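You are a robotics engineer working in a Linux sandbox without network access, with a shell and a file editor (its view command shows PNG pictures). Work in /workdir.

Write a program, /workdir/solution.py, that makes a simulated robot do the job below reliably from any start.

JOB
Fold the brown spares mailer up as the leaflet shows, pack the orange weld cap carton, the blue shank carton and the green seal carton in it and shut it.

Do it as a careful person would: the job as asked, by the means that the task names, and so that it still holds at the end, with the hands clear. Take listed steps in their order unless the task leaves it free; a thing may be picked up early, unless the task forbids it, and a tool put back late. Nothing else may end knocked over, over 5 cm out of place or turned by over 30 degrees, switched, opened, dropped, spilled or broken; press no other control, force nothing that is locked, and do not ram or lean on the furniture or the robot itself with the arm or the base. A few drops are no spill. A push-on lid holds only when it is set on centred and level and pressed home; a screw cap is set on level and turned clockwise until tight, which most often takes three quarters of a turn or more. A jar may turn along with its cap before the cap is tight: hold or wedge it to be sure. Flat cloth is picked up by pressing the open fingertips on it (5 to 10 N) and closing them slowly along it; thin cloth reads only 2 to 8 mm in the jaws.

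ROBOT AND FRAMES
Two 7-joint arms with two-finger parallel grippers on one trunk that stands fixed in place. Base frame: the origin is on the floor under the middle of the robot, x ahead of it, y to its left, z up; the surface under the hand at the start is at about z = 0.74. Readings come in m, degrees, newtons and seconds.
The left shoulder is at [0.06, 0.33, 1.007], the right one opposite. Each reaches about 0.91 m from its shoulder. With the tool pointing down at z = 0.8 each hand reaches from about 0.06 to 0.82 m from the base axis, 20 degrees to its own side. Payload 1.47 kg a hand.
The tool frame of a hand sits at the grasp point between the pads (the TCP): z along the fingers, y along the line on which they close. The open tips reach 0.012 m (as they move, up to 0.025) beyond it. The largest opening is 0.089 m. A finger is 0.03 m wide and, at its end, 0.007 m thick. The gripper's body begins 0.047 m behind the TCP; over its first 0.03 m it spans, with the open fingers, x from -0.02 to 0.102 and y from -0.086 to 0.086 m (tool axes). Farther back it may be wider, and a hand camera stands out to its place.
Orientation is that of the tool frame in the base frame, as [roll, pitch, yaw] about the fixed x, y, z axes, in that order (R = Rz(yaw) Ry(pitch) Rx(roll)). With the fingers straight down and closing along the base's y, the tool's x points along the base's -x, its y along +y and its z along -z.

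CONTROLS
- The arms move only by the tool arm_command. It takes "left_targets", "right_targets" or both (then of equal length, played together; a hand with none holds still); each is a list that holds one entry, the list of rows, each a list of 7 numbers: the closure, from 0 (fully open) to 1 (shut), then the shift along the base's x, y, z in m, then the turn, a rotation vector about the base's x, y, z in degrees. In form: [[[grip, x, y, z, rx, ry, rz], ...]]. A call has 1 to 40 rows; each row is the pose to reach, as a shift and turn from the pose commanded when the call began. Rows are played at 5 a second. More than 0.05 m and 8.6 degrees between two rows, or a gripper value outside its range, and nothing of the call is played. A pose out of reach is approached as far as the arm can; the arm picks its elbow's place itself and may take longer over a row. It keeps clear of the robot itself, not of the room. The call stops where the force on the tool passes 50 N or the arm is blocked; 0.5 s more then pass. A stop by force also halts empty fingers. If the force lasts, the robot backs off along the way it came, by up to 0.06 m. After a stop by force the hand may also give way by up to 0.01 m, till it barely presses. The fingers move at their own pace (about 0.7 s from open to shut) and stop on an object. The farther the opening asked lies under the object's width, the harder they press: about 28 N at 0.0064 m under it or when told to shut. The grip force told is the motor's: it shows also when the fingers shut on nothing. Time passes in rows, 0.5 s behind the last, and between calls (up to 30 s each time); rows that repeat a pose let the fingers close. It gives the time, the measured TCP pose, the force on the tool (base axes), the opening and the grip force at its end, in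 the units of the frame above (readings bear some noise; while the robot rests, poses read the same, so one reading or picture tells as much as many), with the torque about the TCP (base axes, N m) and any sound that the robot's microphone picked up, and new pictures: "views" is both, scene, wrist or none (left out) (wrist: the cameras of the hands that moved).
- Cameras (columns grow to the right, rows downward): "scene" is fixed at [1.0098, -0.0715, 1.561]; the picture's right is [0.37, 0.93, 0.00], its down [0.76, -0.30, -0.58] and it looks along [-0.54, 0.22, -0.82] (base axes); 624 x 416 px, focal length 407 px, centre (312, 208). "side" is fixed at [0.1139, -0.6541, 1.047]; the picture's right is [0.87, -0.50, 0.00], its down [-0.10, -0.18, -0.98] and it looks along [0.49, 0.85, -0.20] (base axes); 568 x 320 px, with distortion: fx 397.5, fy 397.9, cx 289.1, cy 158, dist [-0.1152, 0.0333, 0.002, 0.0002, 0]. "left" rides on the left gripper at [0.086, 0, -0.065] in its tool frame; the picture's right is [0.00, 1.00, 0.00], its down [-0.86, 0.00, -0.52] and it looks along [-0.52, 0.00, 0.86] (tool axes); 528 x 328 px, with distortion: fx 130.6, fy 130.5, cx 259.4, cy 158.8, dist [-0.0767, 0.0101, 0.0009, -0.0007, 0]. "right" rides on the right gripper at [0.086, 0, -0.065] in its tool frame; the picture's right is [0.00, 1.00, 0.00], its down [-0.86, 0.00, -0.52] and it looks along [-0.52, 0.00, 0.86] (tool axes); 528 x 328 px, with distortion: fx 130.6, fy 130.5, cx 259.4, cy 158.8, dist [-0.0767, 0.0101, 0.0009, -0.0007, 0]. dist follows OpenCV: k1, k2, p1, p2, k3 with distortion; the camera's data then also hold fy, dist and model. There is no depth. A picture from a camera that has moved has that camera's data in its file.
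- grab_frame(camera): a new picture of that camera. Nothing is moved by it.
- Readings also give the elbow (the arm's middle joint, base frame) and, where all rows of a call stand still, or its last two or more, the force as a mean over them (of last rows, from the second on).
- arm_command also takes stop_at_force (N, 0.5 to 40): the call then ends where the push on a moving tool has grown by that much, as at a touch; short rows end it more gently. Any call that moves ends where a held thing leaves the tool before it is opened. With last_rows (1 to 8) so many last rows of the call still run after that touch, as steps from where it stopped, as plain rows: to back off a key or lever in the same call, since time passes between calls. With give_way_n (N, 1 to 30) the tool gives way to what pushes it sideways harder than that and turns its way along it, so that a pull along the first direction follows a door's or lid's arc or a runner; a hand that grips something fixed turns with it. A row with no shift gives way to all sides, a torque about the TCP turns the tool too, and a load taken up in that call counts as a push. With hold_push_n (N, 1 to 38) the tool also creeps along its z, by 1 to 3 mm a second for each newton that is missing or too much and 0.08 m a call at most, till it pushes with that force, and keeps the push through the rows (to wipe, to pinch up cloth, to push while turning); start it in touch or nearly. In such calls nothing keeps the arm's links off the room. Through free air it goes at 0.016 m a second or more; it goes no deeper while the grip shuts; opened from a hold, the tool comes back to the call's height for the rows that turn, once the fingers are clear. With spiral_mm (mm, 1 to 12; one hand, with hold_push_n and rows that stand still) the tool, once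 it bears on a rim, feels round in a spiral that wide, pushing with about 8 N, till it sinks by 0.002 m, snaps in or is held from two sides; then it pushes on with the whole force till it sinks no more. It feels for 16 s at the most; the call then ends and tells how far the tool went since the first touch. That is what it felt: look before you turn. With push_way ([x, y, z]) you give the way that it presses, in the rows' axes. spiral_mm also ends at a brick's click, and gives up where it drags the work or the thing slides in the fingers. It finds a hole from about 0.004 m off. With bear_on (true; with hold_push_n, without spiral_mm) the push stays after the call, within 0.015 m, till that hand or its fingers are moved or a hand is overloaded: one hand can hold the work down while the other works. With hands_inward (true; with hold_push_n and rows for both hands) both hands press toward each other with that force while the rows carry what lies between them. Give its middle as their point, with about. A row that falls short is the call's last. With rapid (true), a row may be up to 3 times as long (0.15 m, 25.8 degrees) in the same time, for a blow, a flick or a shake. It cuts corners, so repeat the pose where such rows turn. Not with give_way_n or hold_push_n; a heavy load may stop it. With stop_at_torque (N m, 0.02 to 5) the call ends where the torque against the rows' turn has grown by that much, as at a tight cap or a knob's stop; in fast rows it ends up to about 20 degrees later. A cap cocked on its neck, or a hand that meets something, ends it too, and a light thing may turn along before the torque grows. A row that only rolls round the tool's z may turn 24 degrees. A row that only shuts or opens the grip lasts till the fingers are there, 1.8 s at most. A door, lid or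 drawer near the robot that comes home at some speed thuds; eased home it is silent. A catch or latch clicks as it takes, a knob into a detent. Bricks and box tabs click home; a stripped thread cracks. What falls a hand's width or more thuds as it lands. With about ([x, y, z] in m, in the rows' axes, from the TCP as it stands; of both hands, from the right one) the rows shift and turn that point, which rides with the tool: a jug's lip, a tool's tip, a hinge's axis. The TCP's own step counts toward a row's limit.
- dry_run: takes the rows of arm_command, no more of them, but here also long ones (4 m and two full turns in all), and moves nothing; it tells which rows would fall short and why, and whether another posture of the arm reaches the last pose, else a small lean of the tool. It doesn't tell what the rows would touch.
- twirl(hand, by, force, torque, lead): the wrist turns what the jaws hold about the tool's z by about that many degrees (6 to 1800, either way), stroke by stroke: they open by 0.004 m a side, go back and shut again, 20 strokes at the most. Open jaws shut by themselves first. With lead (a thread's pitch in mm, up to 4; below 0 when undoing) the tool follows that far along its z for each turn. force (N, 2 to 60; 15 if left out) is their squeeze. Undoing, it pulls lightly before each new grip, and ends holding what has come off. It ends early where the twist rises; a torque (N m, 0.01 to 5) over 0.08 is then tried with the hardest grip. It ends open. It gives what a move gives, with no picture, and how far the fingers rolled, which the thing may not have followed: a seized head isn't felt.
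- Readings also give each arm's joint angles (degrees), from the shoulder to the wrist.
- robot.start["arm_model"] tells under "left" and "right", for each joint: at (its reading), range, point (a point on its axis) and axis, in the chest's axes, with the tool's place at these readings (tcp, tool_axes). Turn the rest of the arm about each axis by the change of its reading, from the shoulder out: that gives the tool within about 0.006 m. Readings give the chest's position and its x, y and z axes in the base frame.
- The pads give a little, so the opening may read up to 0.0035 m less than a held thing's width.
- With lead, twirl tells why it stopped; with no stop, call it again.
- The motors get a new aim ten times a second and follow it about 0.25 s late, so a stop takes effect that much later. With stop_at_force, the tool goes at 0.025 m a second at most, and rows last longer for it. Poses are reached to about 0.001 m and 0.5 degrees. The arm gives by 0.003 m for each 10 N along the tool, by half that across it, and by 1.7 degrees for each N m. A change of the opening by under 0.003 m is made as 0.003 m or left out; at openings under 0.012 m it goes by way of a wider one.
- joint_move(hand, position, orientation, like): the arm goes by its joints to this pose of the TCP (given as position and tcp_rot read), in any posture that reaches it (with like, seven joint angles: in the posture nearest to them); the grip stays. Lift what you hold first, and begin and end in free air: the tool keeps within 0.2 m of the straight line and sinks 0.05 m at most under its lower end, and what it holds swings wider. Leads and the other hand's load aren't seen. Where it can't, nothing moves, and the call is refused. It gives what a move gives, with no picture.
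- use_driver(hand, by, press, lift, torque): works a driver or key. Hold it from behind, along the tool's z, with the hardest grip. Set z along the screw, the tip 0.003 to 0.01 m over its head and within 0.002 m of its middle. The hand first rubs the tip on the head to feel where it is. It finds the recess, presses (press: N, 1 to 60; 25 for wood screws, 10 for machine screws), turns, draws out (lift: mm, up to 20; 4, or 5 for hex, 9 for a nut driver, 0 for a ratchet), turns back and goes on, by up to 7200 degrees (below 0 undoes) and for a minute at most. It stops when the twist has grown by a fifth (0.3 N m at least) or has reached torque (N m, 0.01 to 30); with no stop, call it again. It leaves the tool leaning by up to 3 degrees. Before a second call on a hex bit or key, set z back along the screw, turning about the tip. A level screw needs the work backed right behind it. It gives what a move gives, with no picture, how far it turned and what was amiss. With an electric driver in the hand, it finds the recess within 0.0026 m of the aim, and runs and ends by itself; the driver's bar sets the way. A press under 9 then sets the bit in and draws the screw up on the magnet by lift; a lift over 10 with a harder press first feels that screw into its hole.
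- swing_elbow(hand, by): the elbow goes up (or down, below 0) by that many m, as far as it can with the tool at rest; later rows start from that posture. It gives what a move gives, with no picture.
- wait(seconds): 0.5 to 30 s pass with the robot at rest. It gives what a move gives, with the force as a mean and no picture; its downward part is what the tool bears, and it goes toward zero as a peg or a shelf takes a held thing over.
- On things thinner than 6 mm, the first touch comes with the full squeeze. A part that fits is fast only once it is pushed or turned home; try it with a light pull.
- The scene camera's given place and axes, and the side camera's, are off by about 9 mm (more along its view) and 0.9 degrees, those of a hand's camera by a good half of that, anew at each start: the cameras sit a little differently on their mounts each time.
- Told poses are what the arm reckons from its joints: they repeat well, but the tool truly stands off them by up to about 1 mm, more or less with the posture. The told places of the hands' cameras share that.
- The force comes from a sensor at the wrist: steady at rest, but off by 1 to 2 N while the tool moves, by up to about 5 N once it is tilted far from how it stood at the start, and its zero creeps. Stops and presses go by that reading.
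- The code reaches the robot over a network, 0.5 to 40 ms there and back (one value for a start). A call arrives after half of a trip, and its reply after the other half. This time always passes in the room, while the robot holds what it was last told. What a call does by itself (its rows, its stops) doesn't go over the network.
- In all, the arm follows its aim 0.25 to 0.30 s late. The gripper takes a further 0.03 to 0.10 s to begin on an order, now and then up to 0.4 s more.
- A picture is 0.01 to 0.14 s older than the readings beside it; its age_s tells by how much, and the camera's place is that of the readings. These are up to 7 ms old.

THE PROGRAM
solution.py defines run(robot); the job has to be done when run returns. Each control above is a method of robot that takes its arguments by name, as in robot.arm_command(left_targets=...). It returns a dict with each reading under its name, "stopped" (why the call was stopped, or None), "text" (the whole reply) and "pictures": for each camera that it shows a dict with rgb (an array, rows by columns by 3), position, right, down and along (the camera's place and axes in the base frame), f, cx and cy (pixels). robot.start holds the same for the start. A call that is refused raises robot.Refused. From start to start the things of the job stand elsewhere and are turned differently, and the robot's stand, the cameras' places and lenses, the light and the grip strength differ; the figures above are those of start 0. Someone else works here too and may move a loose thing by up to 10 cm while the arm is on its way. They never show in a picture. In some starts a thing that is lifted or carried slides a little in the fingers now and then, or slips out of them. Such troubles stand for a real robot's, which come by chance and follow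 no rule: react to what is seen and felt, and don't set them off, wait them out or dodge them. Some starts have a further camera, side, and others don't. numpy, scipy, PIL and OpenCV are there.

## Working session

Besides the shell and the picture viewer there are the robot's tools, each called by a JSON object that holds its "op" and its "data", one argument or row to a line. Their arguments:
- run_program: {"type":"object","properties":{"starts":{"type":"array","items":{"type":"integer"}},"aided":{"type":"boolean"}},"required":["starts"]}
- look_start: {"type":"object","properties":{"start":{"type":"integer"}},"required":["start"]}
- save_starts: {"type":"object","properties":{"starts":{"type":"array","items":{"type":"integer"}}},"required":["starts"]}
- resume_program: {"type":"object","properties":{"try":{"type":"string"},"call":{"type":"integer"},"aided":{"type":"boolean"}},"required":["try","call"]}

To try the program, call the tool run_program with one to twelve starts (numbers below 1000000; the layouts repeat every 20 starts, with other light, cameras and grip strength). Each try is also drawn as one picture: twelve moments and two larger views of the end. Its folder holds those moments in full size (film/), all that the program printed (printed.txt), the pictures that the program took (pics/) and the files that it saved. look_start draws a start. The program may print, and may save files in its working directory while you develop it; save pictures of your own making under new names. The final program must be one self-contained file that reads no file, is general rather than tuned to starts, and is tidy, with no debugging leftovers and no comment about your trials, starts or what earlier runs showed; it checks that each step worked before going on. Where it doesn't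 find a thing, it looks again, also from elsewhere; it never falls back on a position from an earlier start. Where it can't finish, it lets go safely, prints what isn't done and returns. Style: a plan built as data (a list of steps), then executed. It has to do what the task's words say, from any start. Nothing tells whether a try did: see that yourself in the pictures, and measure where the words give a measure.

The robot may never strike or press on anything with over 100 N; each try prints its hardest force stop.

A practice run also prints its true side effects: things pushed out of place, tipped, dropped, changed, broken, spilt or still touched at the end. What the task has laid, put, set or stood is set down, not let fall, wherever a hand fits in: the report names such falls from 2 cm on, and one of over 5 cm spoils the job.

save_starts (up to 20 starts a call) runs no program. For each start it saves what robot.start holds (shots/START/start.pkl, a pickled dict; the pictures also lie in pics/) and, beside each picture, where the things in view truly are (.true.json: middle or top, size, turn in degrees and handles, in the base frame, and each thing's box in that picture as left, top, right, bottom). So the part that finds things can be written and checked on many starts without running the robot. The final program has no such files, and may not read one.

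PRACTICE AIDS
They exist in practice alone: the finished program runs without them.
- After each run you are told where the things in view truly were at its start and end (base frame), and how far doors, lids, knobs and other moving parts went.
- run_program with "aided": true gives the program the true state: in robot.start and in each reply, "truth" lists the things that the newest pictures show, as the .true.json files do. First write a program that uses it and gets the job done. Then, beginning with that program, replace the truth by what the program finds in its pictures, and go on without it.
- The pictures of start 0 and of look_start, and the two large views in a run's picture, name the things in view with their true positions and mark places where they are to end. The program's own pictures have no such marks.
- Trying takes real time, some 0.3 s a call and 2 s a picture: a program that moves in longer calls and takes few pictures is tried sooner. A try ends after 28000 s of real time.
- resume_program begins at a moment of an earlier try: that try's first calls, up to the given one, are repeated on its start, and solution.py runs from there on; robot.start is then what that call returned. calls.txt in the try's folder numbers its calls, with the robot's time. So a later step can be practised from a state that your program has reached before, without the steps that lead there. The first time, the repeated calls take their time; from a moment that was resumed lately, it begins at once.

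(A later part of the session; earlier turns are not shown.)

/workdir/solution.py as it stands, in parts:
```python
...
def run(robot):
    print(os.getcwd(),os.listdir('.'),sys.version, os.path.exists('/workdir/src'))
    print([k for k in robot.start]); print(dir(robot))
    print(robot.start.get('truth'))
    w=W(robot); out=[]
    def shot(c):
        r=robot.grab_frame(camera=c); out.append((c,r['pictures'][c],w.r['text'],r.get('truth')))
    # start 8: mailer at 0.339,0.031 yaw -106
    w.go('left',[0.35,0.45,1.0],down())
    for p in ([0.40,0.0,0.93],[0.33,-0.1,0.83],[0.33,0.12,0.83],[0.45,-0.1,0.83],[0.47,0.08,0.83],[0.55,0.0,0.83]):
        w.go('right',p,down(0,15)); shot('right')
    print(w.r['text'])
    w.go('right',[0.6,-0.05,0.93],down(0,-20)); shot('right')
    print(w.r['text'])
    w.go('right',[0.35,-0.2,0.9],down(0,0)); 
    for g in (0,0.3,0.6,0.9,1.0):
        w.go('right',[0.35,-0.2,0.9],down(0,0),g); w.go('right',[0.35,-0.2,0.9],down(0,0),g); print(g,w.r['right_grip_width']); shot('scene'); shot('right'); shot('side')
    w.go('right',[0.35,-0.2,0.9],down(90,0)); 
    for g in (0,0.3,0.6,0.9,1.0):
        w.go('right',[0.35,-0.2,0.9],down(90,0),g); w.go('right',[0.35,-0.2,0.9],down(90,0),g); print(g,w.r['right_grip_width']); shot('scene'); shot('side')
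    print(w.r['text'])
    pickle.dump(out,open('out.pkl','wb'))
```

```bash
cd /workdir; ls runs/002_start8 runs/002_start8/pics | head -80; head -c 1500 runs/002_start8/printed.txt; cat runs/002_start8/calls.txt | head -20
```

```text
runs/002_start8:
calls.txt
film
film.png
out.pkl
pics
printed.txt
solution.py

runs/002_start8/pics:
000_left.json
000_left.png
000_right.json
000_right.png
000_scene.json
000_scene.png
000_side.json
000_side.png
003_right.json
003_right.png
005_right.json
005_right.png
008_right.json
008_right.png
010_right.json
010_right.png
012_right.json
012_right.png
014_right.json
014_right.png
017_right.json
017_right.png
021_scene.json
021_scene.png
022_right.json
022_right.png
023_side.json
023_side.png
026_scene.json
026_scene.png
027_right.json
027_right.png
028_side.json
028_side.png
031_scene.json
031_scene.png
032_right.json
032_right.png
033_side.json
033_side.png
036_scene.json
036_scene.png
037_right.json
037_right.png
038_side.json
038_side.png
041_scene.json
041_scene.png
042_right.json
042_right.png
043_side.json
043_side.png
048_scene.json
048_scene.png
049_side.json
049_side.png
052_scene.json
052_scene.png
053_side.json
053_side.png
056_scene.json
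056_scene.png
057_side.json
057_side.png
060_scene.json
060_scene.png
061_side.json
061_side.png
064_scene.json
064_scene.png
/workdir/runs/002_start8 ['.link', 'solution.py', 'printed.txt', 'pics'] 3.13.15 (main, Aug  5 2026, 12:25:43) [GCC 15.3.0] True
['stopped', 'text', 't', 'left_position', 'left_tcp_rot', 'left_ft_force', 'left_ft_torque', 'left_grip_width', 'left_grip_force', 'left_joint angles', 'left_elbow', 'right_position', 'right_tcp_rot', 'right_ft_force', 'right_ft_torque', 'right_grip_width', 'right_grip_force', 'right_joint angles', 'right_elbow', 'chest position', 'chest axes', 'truth', 'pictures', 'arm_model']
['Refused', '__class__', '__delattr__', '__dict__', '__dir__', '__doc__', '__eq__', '__firstlineno__', '__format__', '__ge__', '__getattr__', '__getattribute__', '__getstate__', '__gt__', '__hash__', '__init__', '__init_subclass__', '__le__', '__lt__', '__module__', '__ne__', '__new__', '__reduce__', '__reduce_ex__', '__repr__', '__setattr__', '__sizeof__', '__static_attributes__', '__str__', '__subclasshook__', '__weakref__', '_answer', '_n', 'start']
[{'name': 'brown spares mailer', 'centre': [0.339, 0.031, 0.741], 'size': [0.186, 0.108, 0.003], 'yaw': -106.0, 'tilt': 0, 'foot_top_z': [0.74, 0.743]}, {'name': 'orange weld cap carton', 'centre': [0.26, 0.4, 0.753], 'size': [0.056, 0.038, 0.026], 'yaw': 61.0, 'tilt': 0, 'foot_top_z': [0.74, 0.766]}, {'name': 'brown spares mailer inside', 'top': [0.343, 0.03, 0.743], 'size': [0.142, 0.081], 'yaw': -106.0}, {'name': 'blue shank carton', 'centre': [0.33, -0.254, 0.753], 'size': [0.105, 0.028, 0.026], 'yaw': 153.0, 'tilt': 0, 'fo1 1.4 s arm_command
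2 2.8 s arm_command
3 2.8 s grab_frame
4 4.2 s arm_command
5 4.2 s grab_frame
6 6.0 s arm_command
7 6.0 s grab_frame
8 8.0 s arm_command
9 8.0 s grab_frame
10 9.6 s arm_command
11 9.6 s grab_frame
12 10.7 s arm_command
13 10.8 s grab_frame
14 12.3 s arm_command
15 12.4 s grab_frame
16 14.7 s arm_command
17 15.7 s arm_command
18 16.6 s arm_command
19 16.6 s grab_frame
20 16.7 s grab_frame
```

```bash
cd /workdir; cat > mont.py <<'E'
import sys,cv2,numpy as np
# mont.py out cols scale crop(x0,y0,x1,y1 or -) files...
out,cols,sc,crop=sys.argv[1],int(sys.argv[2]),float(sys.argv[3]),sys.argv[4]
ims=[]
for f in sys.argv[5:]:
    im=cv2.imread(f)
    if crop!='-':
        x0,y0,x1,y1=map(int,crop.split(',')); im=im[y0:y1,x0:x1]
    im=cv2.resize(im,None,fx=sc,fy=sc,interpolation=cv2.INTER_CUBIC if sc>1 else cv2.INTER_AREA)
    cv2.putText(im,f.split('/')[-1][:-4],(3,14),0,0.5,(0,255,255),1)
    ims.append(im)
H=max(i.shape[0] for i in ims);W=max(i.shape[1] for i in ims)
ims=[cv2.copyMakeBorder(i,0,H-i.shape[0],0,W-i.shape[1],0) for i in ims]
while len(ims)%cols: ims.append(np.zeros_like(ims[0]))
cv2.imwrite(out,np.vstack([np.hstack(ims[i:i+cols]) for i in range(0,len(ims),cols)]))
E
P=runs/002_start8/pics; python3 mont.py v/m.png 2 1.6 - $P/003_right.png $P/005_right.png $P/008_right.png $P/012_right.png $P/014_right.png $P/017_right.png;  python3 mont.py v/m2.png 3 1 - $P/02[1-9]_s*.png $P/04[1-9]_s*.png $P/05[6-7]_s*.png $P/06[45]*png
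```

```text
(no output)
```

View /workdir/v/m.png

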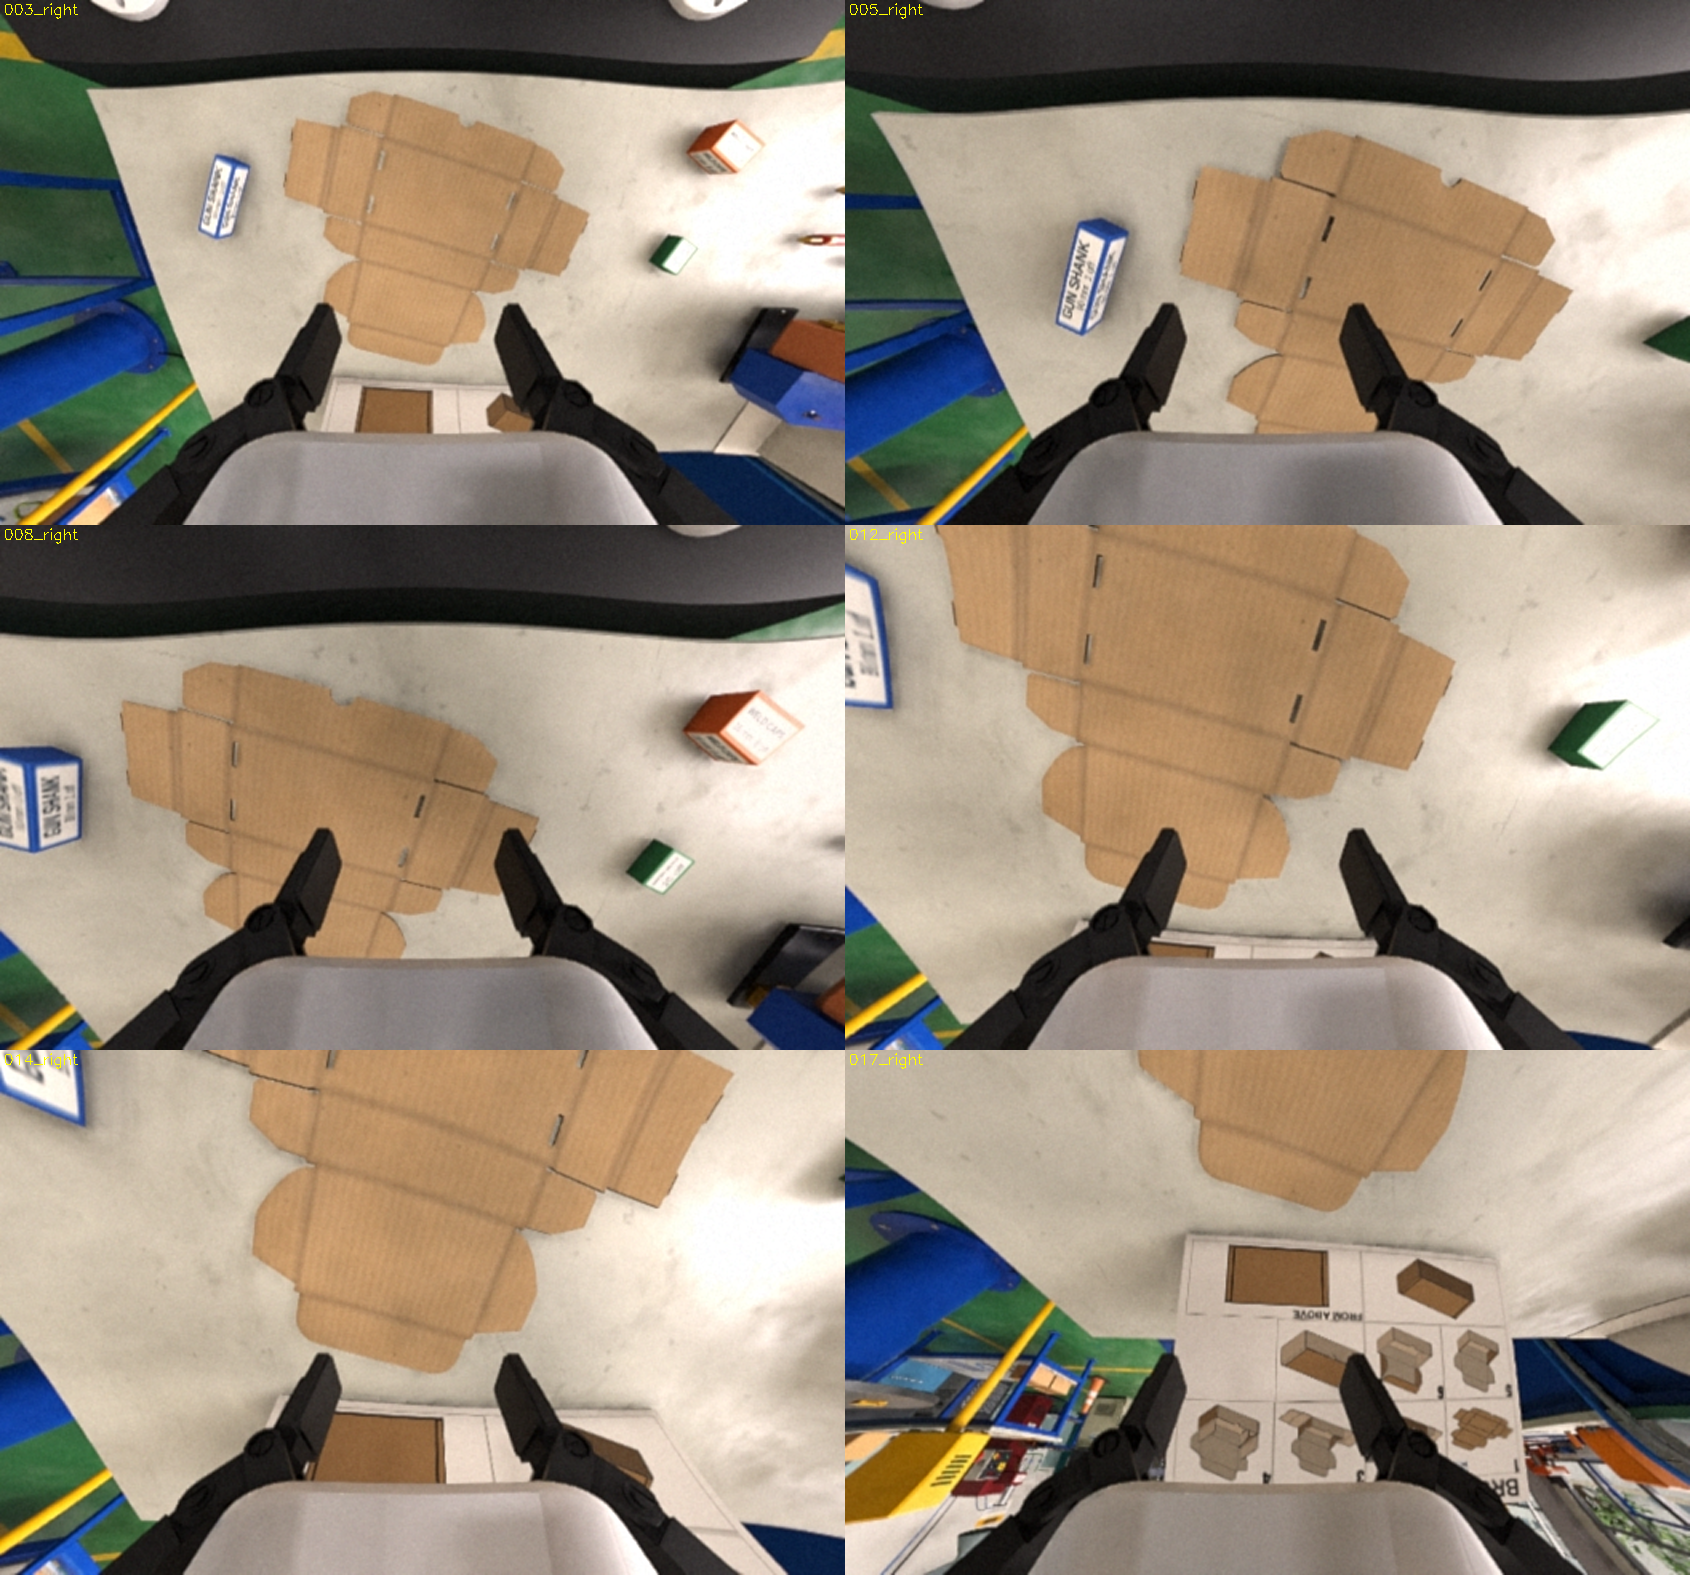

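View /workdir/v/m2.png

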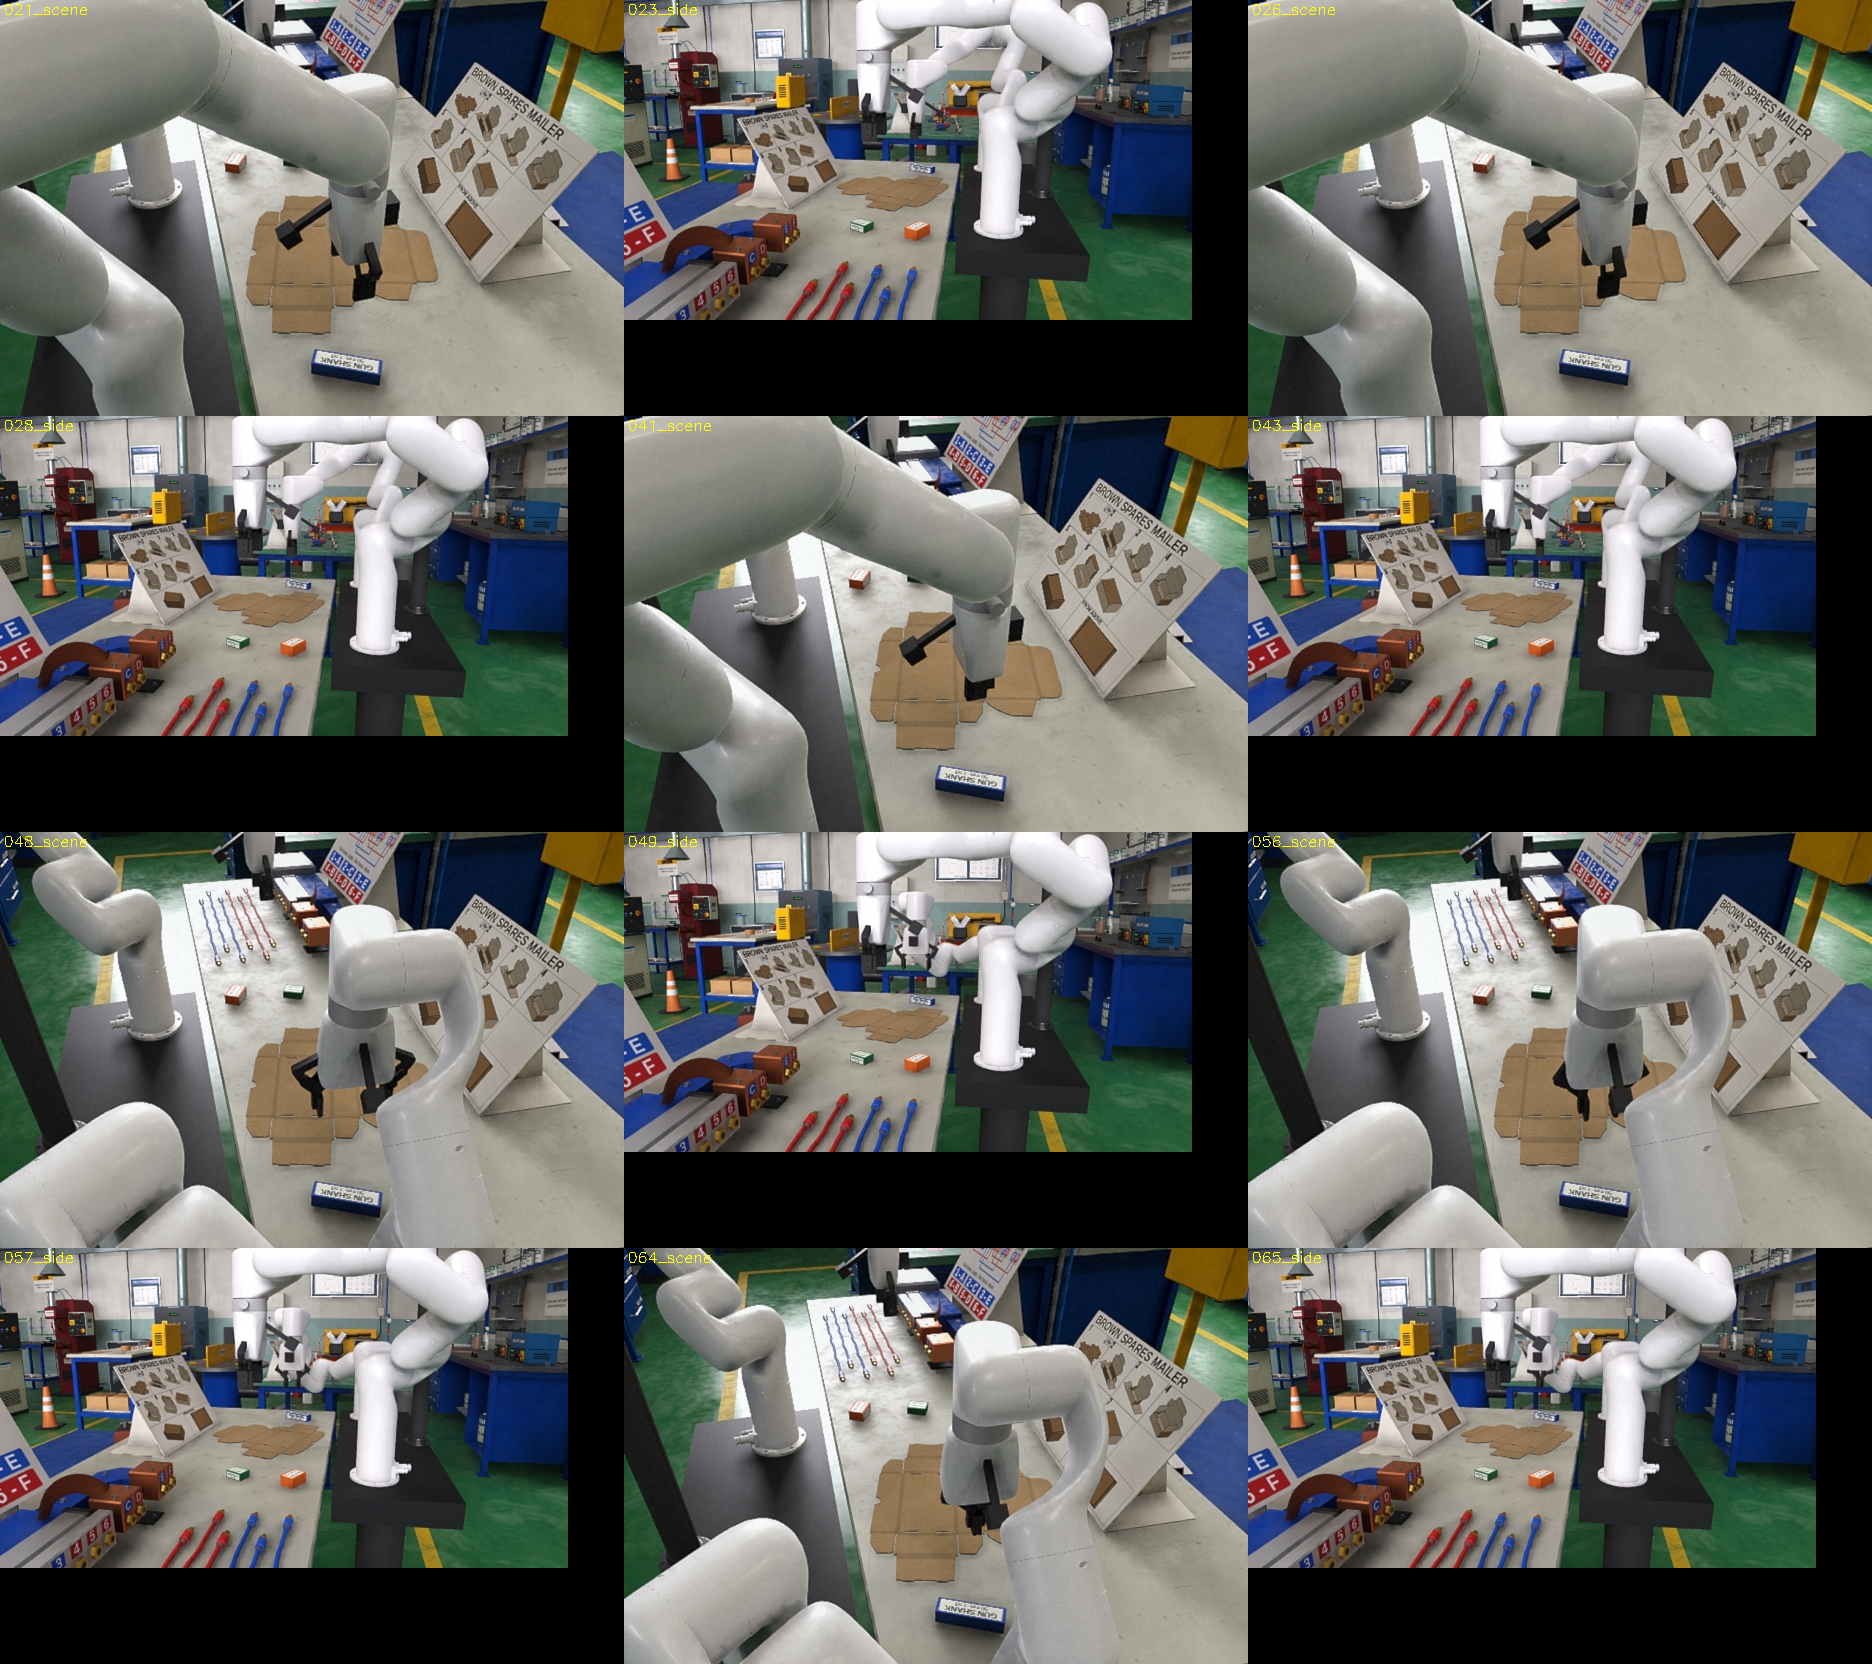

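```bash
cd /workdir; cat > rect.py <<'E'
import pickle,numpy as np,cv2
def proj(c,P):
    d=P-c['position']; x=d@c['right']; y=d@c['down']; z=d@c['along']
    z=np.maximum(z,1e-4)
    x=x/z;y=y/z
    if 'dist' in c:
        k1,k2,p1,p2,k3=c['dist']; r2=x*x+y*y; f=1+k1*r2+k2*r2**2+k3*r2**3
        x,y=x*f+2*p1*x*y+p2*(r2+2*x*x), y*f+p1*(r2+2*y*y)+2*p2*x*y
    return np.stack([c['cx']+c['f']*x,c['cy']+c.get('fy',c['f'])*y],-1)
def rect(c,ctr,yaw,z,ext,res):
    xs=np.arange(ext[0],ext[1],res); ys=np.arange(ext[3],ext[2],-res)
    X,Y=np.meshgrid(xs,ys); a=np.radians(yaw)
    P=np.stack([ctr[0]+X*np.cos(a)-Y*np.sin(a),ctr[1]+X*np.sin(a)+Y*np.cos(a),X*0+z],-1)
    uv=proj(c,P).astype(np.float32)
    return cv2.remap(c['rgb'],uv[...,0],uv[...,1],cv2.INTER_CUBIC)
if __name__=='__main__':
    o=pickle.load(open('runs/002_start8/out.pkl','rb'))
    for k in (3,4,1):
        im=rect(o[k][1],(0.339,0.031),-106,0.742,(-.22,.22,-.12,.27),0.0003)[:,:,::-1].copy()
        for x in range(-220,221,20):
            px=int((x/1000+.22)/.0003); cv2.line(im,(px,0),(px,8),(255,0,0)); cv2.putText(im,str(x),(px-12,20),0,.4,(255,0,0))
        for y in range(-120,271,20):
            py=int((.27-y/1000)/.0003); cv2.line(im,(0,py),(8,py),(255,0,0)); cv2.putText(im,str(y),(10,py+4),0,.4,(255,0,0))
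        cv2.imwrite(f'v/r{k}.png',im)
E
python3 rect.py
```

```text
(no output)
```

View /workdir/v/r3.png

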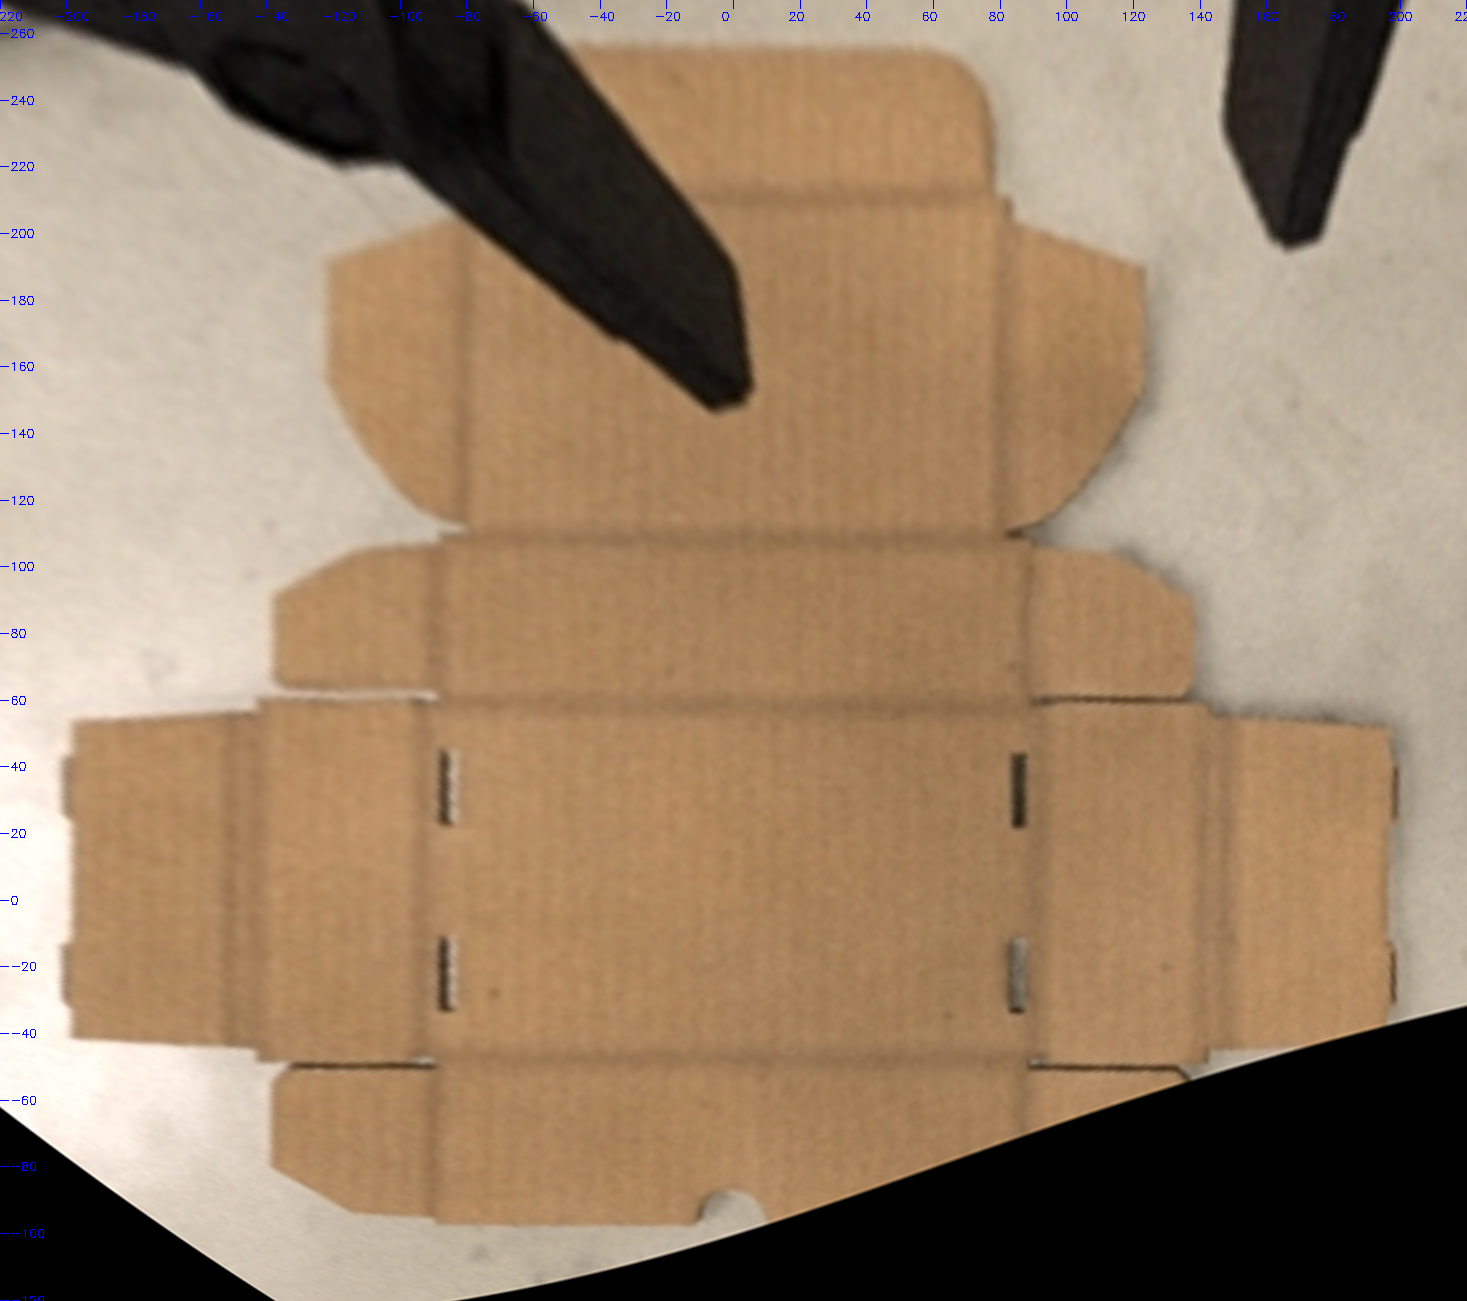

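```bash
cd /workdir; cat > src/lab.py <<'E'
import numpy as np, cv2, json, pickle, os, sys, time
from scipy.spatial.transform import Rotation as Ro, Slerp
np.set_printoptions(precision=1,suppress=True,linewidth=200)
H=('left','right')
def T(p=(0,0,0),R=None):
    M=np.eye(4); M[:3,3]=p
    if R is not None: M[:3,:3]=R
    return M
def rot(ax,deg):
    ax=np.array(ax,float); return Ro.from_rotvec(ax/np.linalg.norm(ax)*np.radians(deg)).as_matrix()
X,Y,Z=np.eye(3)
def meas(r,h): return T(np.array(r[h+'_position'])*1000,Ro.from_euler('xyz',r[h+'_tcp_rot'],degrees=True).as_matrix())
def tipz(w): return 59.1+np.sqrt(55**2-(w/2-9)**2)+61-150
def ori(cam,laz=0,lean=0):
    R=rot(Z,cam)@np.diag([1.,-1,-1])
    a=np.radians(laz)
    return rot([-np.sin(a),np.cos(a),0],lean)@R
def at(pt,R,w=0,ref=(0,0,0)):
    """pose whose tip point (ref offset from the middle of the tip line) is at pt; returns (T,w)"""
    return (T(np.array(pt,float)-R@(np.array(ref,float)+[0,0,tipz(w)]),R),w)
def low(pt,R,w=0):
    """tip middle over pt, lowest tip corner at height pt[2]"""
    dz=abs(R[2,0])*15+abs(R[2,1])*(w/2+7)
    return at([pt[0],pt[1],pt[2]+dz],R,w)
class W:
    def __init__(s,robot):
        s.rb=robot; s.r=robot.start
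        s.cmd={h:(meas(s.r,h),s.r[h+'_grip_width']*1000) for h in H}
        s.B=np.eye(4); s.th={}; s.n=0
        s.upd()
    def upd(s):
        for t in s.r.get('truth') or []: s.th[t['name'].replace('brown spares mailer ','')]=t
    def truebox(s):
        m=s.th['brown spares mailer']
        s.B=T([m['centre'][0]*1000,m['centre'][1]*1000,740],rot(Z,m['yaw']))
    def see(s,*cams,lab=''):
        s.th={}
        for c in cams or ('scene',):
            r=s.rb.grab_frame(camera=c); s.n+=1
            for t in r.get('truth') or []: s.th[t['name'].replace('brown spares mailer ','')]=t
        s.ang(lab)
    def ang(s,lab=''):
        m=s.th.get('brown spares mailer',{})
        ab=lambda n:''.join(x[0] for x in n.split()) if n!='lid' else 'lid'
        print(f'[{s.n}]',lab,m.get('centre'),m.get('yaw'),m.get('tilt'),' '.join(f"{ab(n)}={t['now']:.0f}" for n,t in sorted(s.th.items()) if 'now' in t and (abs(t['now'])>0.5)))
    def loc(s,h):
        M=np.linalg.inv(s.B)@meas(s.r,h); w=s.r[h+'_grip_width']*1000
        return M[:3,3]+M[:3,2]*tipz(w)
    def F(s,h): return s.B[:3,:3].T@np.array(s.r.get(h+'_mean force',s.r[h+'_ft_force']))
    def rep(s,lab=''):
        print(f'[{s.n}]',lab,' | '.join(f"{h[0]} {s.loc(h)} F{s.F(h)} w{s.r[h+'_grip_width']*1000:.1f}" for h in H), s.r['stopped'] or '', *[l for l in s.r['text'].split('\n') if 'sound' in l or 'heard' in l])
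    def cur(s,h): return (np.linalg.inv(s.B)@s.cmd[h][0],s.cmd[h][1])
    def shift(s,h,d,w=None):
        M,w0=s.cur(h); M=M.copy(); M[:3,3]+=d; return (M,w0 if w is None else w)
    def go(s,left=None,right=None,v=150,va=35,hold=0,**k):
        P={h:(p if isinstance(p,list) else [p]) for h,p in zip(H,(left,right)) if p is not None}
        N=max(map(len,P.values()))
        P={h:[s.cmd[h]]+[(s.B@M,w) for M,w in p+[p[-1]]*(N-len(p))] for h,p in P.items()}
        rows={h:[] for h in P}
        for i in range(N):
            n=1;rv={}
            for h,p in P.items():
                rv[h]=Ro.from_matrix(p[i+1][0][:3,:3]@p[i][0][:3,:3].T).as_rotvec()
                n=max(n,np.linalg.norm(p[i+1][0][:3,3]-p[i][0][:3,3])/(v/5),np.degrees(np.linalg.norm(rv[h]))/(va/5))
            n=int(np.ceil(n-1e-6))
            for h,p in P.items():
                (A,wa),(Bm,wb)=p[i],p[i+1]
                for j in range(1,n+1):
                    f=j/n
                    rows[h].append((T(A[:3,3]*(1-f)+Bm[:3,3]*f,Ro.from_rotvec(rv[h]*f).as_matrix()@A[:3,:3]),wa*(1-f)+wb*f))
        for h in rows: rows[h]+=[rows[h][-1]]*hold
        n=len(next(iter(rows.values())))
        for i in range(0,n,40):
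            a={}
            for h in rows:
                C=s.cmd[h][0]
                a[h+'_targets']=[[[float(np.clip(1-w/88.8,0,1)),*((M[:3,3]-C[:3,3])/1000).tolist(),*Ro.from_matrix(M[:3,:3]@C[:3,:3].T).as_rotvec(degrees=True).tolist()] for M,w in rows[h][i:i+40]]]
            s.r=s.rb.arm_command(**a,**k); s.n+=1
            for h in rows: s.cmd[h]=rows[h][i:i+40][-1]
            if s.r['stopped']:
                for h in rows: s.cmd[h]=(meas(s.r,h),s.cmd[h][1])
                break
        return s.r
    def jmove(s,h,pw,like=None):
        M=s.B@pw[0]; k={} if like is None else {'like':list(map(float,like))}
        s.r=s.rb.joint_move(hand=h,position=(M[:3,3]/1000).tolist(),orientation=Ro.from_matrix(M[:3,:3]).as_euler('xyz',degrees=True).tolist(),**k); s.n+=1
        s.cmd[h]=(M,s.cmd[h][1])
    def wait(s,t=0.5): s.r=s.rb.wait(seconds=t); s.n+=1
E
cat > src/ex2.py <<'E'
import sys; sys.path.insert(0,'/workdir/src')
from lab import *
def run(robot):
    t0=time.time()
    w=W(robot); w.truebox()
    RL=ori(-90,180,20); RR=ori(-90)
    w.jmove('left',at([-60,0,150],RL)); w.jmove('right',at([220,0,150],RR))
    print(w.r['text'])
    w.go(low([-60,0,10],RL),low([215,0,8],RR)); w.rep('above')
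    w.go(left=low([-60,0,-5],RL),v=10,stop_at_force=3); w.rep('touch L'); print(w.r['text'])
    for i in range(3):
        w.go(left=w.shift('left',[0,0,-1]),hold=2); w.rep('press')
    w.go(right=low([215,0,-5],RR),v=10,stop_at_force=2); w.rep('touch R')
    for i in range(6):
        w.go(right=w.shift('right',[0,0,0.3]),hold=2); w.rep('back')
        if w.F('right')[2]<0.4: break
    w.go(right=w.shift('right',[-15,0,0]),v=10,stop_at_force=2); w.rep('edge')
    w.go(right=w.shift('right',[-.5,0,0]),hold=2); w.rep('edge')
    w.see('right')
    for i in range(6):
        w.go(right=w.shift('right',[-.1*i,0,2]),hold=2); w.rep('lift'); w.upd(); w.ang()
    w.see('right','scene')
    print(time.time()-t0)
E
cp src/ex2.py solution.py
```

```text
(no output)
```

{"op": "run_program", "data": {
  "starts": [11],
  "aided": true
}}

```text
start 11: the program ran to its end; ended at 23 s after 20 calls; force stops 0; side effects: none; picture: runs/003_start11/film.png
truly, at the start (base frame, m): brown spares mailer middle [0.445, 0.05, 0.741], turned -99.0 degrees; orange weld cap carton middle [0.409, 0.374, 0.753], turned 71.0 degrees; brown spares mailer inside top [0.449, 0.05, 0.743], turned -99.0 degrees; blue shank carton middle [0.387, -0.355, 0.753], turned 2.0 degrees; green seal carton middle [0.615, 0.353, 0.75], turned -17.0 degrees; brown spares mailer right wall top middle [0.422, -0.096, 0.741], turned to 0.0 degrees (shut 90.0, open 0.0); brown spares mailer right inner wall middle [0.418, -0.124, 0.741], turned to 0.0 degrees (shut 90.0, open 0.0); brown spares mailer right outer wall middle [0.427, -0.067, 0.741], turned to -0.0 degrees (shut 90.0, open 0.0); brown spares mailer right back ear middle [0.505, -0.074, 0.741], turned to 0.0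 degrees (shut 90.0, open 0.0); brown spares mailer right front ear middle [0.35, -0.049, 0.741], turned to -0.0 degrees (shut 90.0, open 0.0); brown spares mailer left inner wall middle [0.473, 0.224, 0.741], turned to 0.0 degrees (shut 90.0, open 0.0); brown spares mailer right lid wing middle [0.586, -0.074, 0.741], turned to 0.0 degrees (shut 90.0, open 0.0); brown spares mailer left wall top middle [0.468, 0.196, 0.741], turned to 0.0 degrees (shut 90.0, open 0.0); brown spares mailer back wall middle [0.524, 0.038, 0.741], turned to -0.0 degrees (shut 90.0, open 0.0); brown spares mailer left back ear middle [0.54, 0.15, 0.741], turned to 0.0 degrees (shut 90.0, open 0.0); brown spares mailer left outer wall middle [0.464, 0.168, 0.741], turned to -0.0 degrees (shut 90.0, open 0.0)
truly, at the end (base frame, m): brown spares mailer middle [0.446, 0.052, 0.742], turned -99.0 degrees; orange weld cap carton middle [0.409, 0.374, 0.753], turned 71.0 degrees; brown spares mailer inside top [0.45, 0.052, 0.743], turned -99.0 degrees; blue shank carton middle [0.387, -0.355, 0.753], turned 2.0 degrees; green seal carton middle [0.615, 0.353, 0.75], turned -17.0 degrees; brown spares mailer right inner wall middle [0.418, -0.121, 0.742], turned to -0.0 degrees (shut 90.0, open 0.0); brown spares mailer left outer wall middle [0.465, 0.17, 0.742], turned to 0.0 degrees (shut 90.0, open 0.0); brown spares mailer right wall top middle [0.423, -0.094, 0.742], turned to 0.0 degrees (shut 90.0, open 0.0); brown spares mailer left wall top middle [0.47, 0.198, 0.742], turned to 0.0 degrees (shut 90.0, open 0.0); brown spares mailer left front ear middle [0.387, 0.177, 0.742], turned to 0.0 degrees (shut 90.0, open 0.0); brown spares mailer right outer wall middle [0.427, -0.065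, 0.742], turned to 0.1 degrees (shut 90.0, open 0.0); brown spares mailer left back ear middle [0.542, 0.152, 0.742], turned to 0.0 degrees (shut 90.0, open 0.0); brown spares mailer front wall middle [0.368, 0.065, 0.742], turned to 0.0 degrees (shut 90.0, open 0.0); brown spares mailer back wall middle [0.525, 0.04, 0.742], turned to -0.0 degrees (shut 90.0, open 0.0); brown spares mailer left inner wall middle [0.474, 0.226, 0.742], turned to -0.0 degrees (shut 90.0, open 0.0); brown spares mailer right front ear middle [0.351, -0.047, 0.742], turned to 0.0 degrees (shut 90.0, open 0.0)
truly, parts that move: brown spares mailer right wall top turns from 90 (shut) to 0 (open) degrees: 0 at the start, 0 to 0 on the way, 0 at the end; brown spares mailer right inner wall turns from 90 (shut) to 0 (open) degrees: 0 at the start, 0 to 0 on the way, -0 at the end; brown spares mailer right outer wall turns from 90 (shut) to 0 (open) degrees: -0 at the start, -0 to 0.1 on the way, 0.1 at the end; brown spares mailer right back ear turns from 90 (shut) to 0 (open) degrees: 0 at the start, 0 to 0 on the way, 0 at the end; brown spares mailer right front ear turns from 90 (shut) to 0 (open) degrees: -0 at the start, -0 to -0 on the way, 0 at the end; brown spares mailer left inner wall turns from 90 (shut) to 0 (open) degrees: 0 at the start, 0 to 0 on the way, -0 at the end; brown spares mailer right lid wing turns from 90 (shut) to 0 (open) degrees: 0 at the start, 0 to 0 on the way, 0 at the end; brown spares mailer left wall top turns from 90 (shut) to 0 (open) degrees: 0 at the start, 0 to 0 on the way, 0 at the end
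right_ft_force: [-0.2, 0.0, -0.1]
right_ft_torque: [0.0, -0.04, 0.01]
right_grip_width: 0.0
right_grip_force: 22.1
right_joint angles: [44.8, 7.9, -18.6, 145.9, 5.8, 26.6, -149.7]
right_elbow: [0.135, -0.2792, 1.2899]
left joints allow a turn about the tool's z of: [50.0, -360.0]
chest position: [-0.0, 0.0, 1.0069]
chest axes: [[1.0, 0.0, 0.0], [0.0, 1.0, 0.0], [0.0, 0.0, 1.0]]
stopped in row 7 (left hand): the force on the tool changed by as much as was asked; the commanded pose now lies on the row's line, as far along as the tool got
[5] press l [-59.2   0.1   4.2] F[0.1 0.1 1.8] w0.0 | r [215.3   0.1   8.2] F[-0.  -0.1 -0.2] w0.0 
[6] press l [-59.2   0.1   3.9] F[-0.2 -0.7  4.2] w0.0 | r [215.3   0.1   8.2] F[-0.  -0.1 -0.1] w0.0 
[7] press l [-59.4   0.3   3.9] F[-0.7 -1.5  6.4] w0.0 | r [215.3   0.1   8.2] F[-0.  -0.1 -0.1] w0.0 
[8] touch R l [-59.5   0.3   4.4] F[0.1 0.1 1.7] w0.0 | r [215.6  -0.1   0. ] F[0.1 0.  0.6] w0.0 stopped in row 7 (right hand): the force on the tool changed by as much as was asked; the commanded pose now lies on the row's line, as far along as the tool got
[9] back l [-59.5   0.3   4.4] F[0.1 0.2 1.7] w0.0 | r [215.6  -0.1   0. ] F[-0.  -0.1  0.4] w0.0 
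[10] edge l [-59.8  -0.1   4.6] F[ 0.   0.4 -0.1] w0.0 | r [206.1   0.3   0.2] F[0.1 0.2 0.1] w0.0 stopped in row 7 (right hand): the force on the tool changed by as much as was asked; the commanded pose now lies on the row's line, as far along as the tool got
[11] edge l [-59.7   0.2   4.6] F[ 0.3  0.5 -0.4] w0.0 | r [206.1   0.3   0.2] F[0.  0.1 0.1] w0.0 
[12]  [0.446, 0.052, 0.742] -99.0 0 
[13] lift l [-59.7   0.2   4.6] F[ 0.4  0.5 -0.4] w0.0 | r [205.2   0.7   2.2] F[-0.1  0.1  0. ] w0.0 
[13]  [0.446, 0.052, 0.742] -99.0 0 
[14] lift l [-59.7   0.2   4.6] F[ 0.4  0.5 -0.4] w0.0 | r [205.5   0.8   4.4] F[-0.1 -0.2  0.1] w0.0 
[14]  [0.446, 0.052, 0.742] -99.0 0 
[15] lift l [-59.7   0.2   4.6] F[ 0.4  0.5 -0.4] w0.0 | r [205.4   0.7   6.1] F[-0.2  0.1  0.1] w0.0 
[15]  [0.446, 0.052, 0.742] -99.0 0 
[16] lift l [-59.7   0.2   4.6] F[ 0.4  0.5 -0.4] w0.0 | r [204.9   0.    8.2] F[ 0.  -0.1 -0.2] w0.0 
[16]  [0.446, 0.052, 0.742] -99.0 0 
[17] lift l [-59.7   0.2   4.6] F[ 0.4  0.5 -0.4] w0.0 | r [204.    0.2  10.6] F[-0.3 -0.1 -0.1] w0.0 
[17]  [0.446, 0.052, 0.742] -99.0 0 
[18] lift l [-59.7   0.2   4.6] F[ 0.4  0.4 -0.4] w0.0 | r [204.1   0.3  12.3] F[-0.1 -0.2 -0.3] w0.0 
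[18]  [0.446, 0.052, 0.742] -99.0 0 
[20]  [0.446, 0.052, 0.742] -99.0 0 
24.57962703704834
```

```bash
cd /workdir; cat > src/ex2.py <<'E'
import sys; sys.path.insert(0,'/workdir/src')
from lab import *
def run(robot):
    t0=time.time()
    w=W(robot); w.truebox()
    RL=ori(-90,180,20); RR=ori(-90)
    w.jmove('left',at([-60,0,150],RL)); w.jmove('right',at([220,0,150],RR))
    w.go(low([-60,0,10],RL),low([215,0,8],RR)); w.rep('above')
    w.go(low([-60,0,-4],RL),low([215,0,0.2],RR),v=20,hold=2); w.rep('hold')
    for i in range(12):
        w.go(right=w.shift('right',[-1,0,0]),hold=2); w.rep('in')
        if w.F('right')[0]>3: break
    w.see('right')
    x0=w.cur('right')[0][0,3]
    for a in (1,2,3,4,6,8,10,13,16,20,25,30):
        a=np.radians(a); r=x0-7-93.3
        w.go(right=at([93.3+7+r*np.cos(a),0,0.2+r*np.sin(a)],RR),v=20,hold=2); w.rep('lift'); 
        if a>.1: w.see('right')
    w.see('right','scene')
    print(time.time()-t0)
E
cp src/ex2.py solution.py
```

```text
(no output)
```

{"op": "run_program", "data": {
  "starts": [11]
}}

```text
start 11: the program crashed; ended at 0 s after 0 calls; force stops 0; side effects: none; picture: runs/004_start11/film.png
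truly, at the start (base frame, m): brown spares mailer middle [0.445, 0.05, 0.741], turned -99.0 degrees; orange weld cap carton middle [0.409, 0.374, 0.753], turned 71.0 degrees; brown spares mailer inside top [0.449, 0.05, 0.743], turned -99.0 degrees; blue shank carton middle [0.387, -0.355, 0.753], turned 2.0 degrees; green seal carton middle [0.615, 0.353, 0.75], turned -17.0 degrees; brown spares mailer right wall top middle [0.422, -0.096, 0.741], turned to 0.0 degrees (shut 90.0, open 0.0); brown spares mailer right inner wall middle [0.418, -0.124, 0.741], turned to 0.0 degrees (shut 90.0, open 0.0); brown spares mailer right outer wall middle [0.427, -0.067, 0.741], turned to -0.0 degrees (shut 90.0, open 0.0); brown spares mailer right back ear middle [0.505, -0.074, 0.741], turned to 0.0 degrees (shut 90.0, open 0.0); brown spares mailer right front ear middle [0.35, -0.049, 0.741], turned to -0.0 degrees (shut 90.0, open 0.0); brown spares mailer left inner wall middle [0.473, 0.224, 0.741], turned to 0.0 degrees (shut 90.0, open 0.0); brown spares mailer right lid wing middle [0.586, -0.074, 0.741], turned to 0.0 degrees (shut 90.0, open 0.0); brown spares mailer left wall top middle [0.468, 0.196, 0.741], turned to 0.0 degrees (shut 90.0, open 0.0); brown spares mailer back wall middle [0.524, 0.038, 0.741], turned to -0.0 degrees (shut 90.0, open 0.0); brown spares mailer left back ear middle [0.54, 0.15, 0.741], turned to 0.0 degrees (shut 90.0, open 0.0); brown spares mailer left outer wall middle [0.464, 0.168, 0.741], turned to -0.0 degrees (shut 90.0, open 0.0)
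truly, at the end (base frame, m): brown spares mailer middle [0.445, 0.05, 0.741], turned -99.0 degrees; orange weld cap carton middle [0.409, 0.374, 0.753], turned 71.0 degrees; brown spares mailer inside top [0.449, 0.05, 0.743], turned -99.0 degrees; blue shank carton middle [0.387, -0.355, 0.753], turned 2.0 degrees; green seal carton middle [0.615, 0.353, 0.75], turned -17.0 degrees; brown spares mailer right wall top middle [0.422, -0.096, 0.741], turned to 0.0 degrees (shut 90.0, open 0.0); brown spares mailer right inner wall middle [0.418, -0.124, 0.741], turned to 0.0 degrees (shut 90.0, open 0.0); brown spares mailer right outer wall middle [0.427, -0.067, 0.741], turned to -0.0 degrees (shut 90.0, open 0.0); brown spares mailer right back ear middle [0.505, -0.074, 0.741], turned to 0.0 degrees (shut 90.0, open 0.0); brown spares mailer right front ear middle [0.35, -0.049, 0.741], turned to -0.0 degrees (shut 90.0, open 0.0); brown spares mailer left inner wall middle [0.473, 0.224, 0.741], turned to 0.0 degrees (shut 90.0, open 0.0); brown spares mailer right lid wing middle [0.586, -0.074, 0.741], turned to 0.0 degrees (shut 90.0, open 0.0); brown spares mailer left wall top middle [0.468, 0.196, 0.741], turned to 0.0 degrees (shut 90.0, open 0.0); brown spares mailer back wall middle [0.524, 0.038, 0.741], turned to -0.0 degrees (shut 90.0, open 0.0); brown spares mailer left back ear middle [0.54, 0.15, 0.741], turned to 0.0 degrees (shut 90.0, open 0.0); brown spares mailer left outer wall middle [0.464, 0.168, 0.741], turned to -0.0 degrees (shut 90.0, open 0.0)
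truly, parts that move: brown spares mailer right wall top turns from 90 (shut) to 0 (open) degrees: 0 at the start, 0 to 0 on the way, 0 at the end; brown spares mailer right inner wall turns from 90 (shut) to 0 (open) degrees: 0 at the start, 0 to 0 on the way, 0 at the end; brown spares mailer right outer wall turns from 90 (shut) to 0 (open) degrees: -0 at the start, -0 to -0 on the way, -0 at the end; brown spares mailer right back ear turns from 90 (shut) to 0 (open) degrees: 0 at the start, 0 to 0 on the way, 0 at the end; brown spares mailer right front ear turns from 90 (shut) to 0 (open) degrees: -0 at the start, -0 to -0 on the way, -0 at the end; brown spares mailer left inner wall turns from 90 (shut) to 0 (open) degrees: 0 at the start, 0 to 0 on the way, 0 at the end; brown spares mailer right lid wing turns from 90 (shut) to 0 (open) degrees: 0 at the start, 0 to 0 on the way, 0 at the end; brown spares mailer left wall top turns from 90 (shut) to 0 (open) degrees: 0 at the start, 0 to 0 on the way, 0 at the end
Traceback (most recent call last):
  File "solution.py", line 5, in run
    w=W(robot); w.truebox()
                ~~~~~~~~~^^
  File "/workdir/src/lab.py", line 34, in truebox
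    m=s.th['brown spares mailer']
      ~~~~^^^^^^^^^^^^^^^^^^^^^^^
KeyError: 'brown spares mailer'
```

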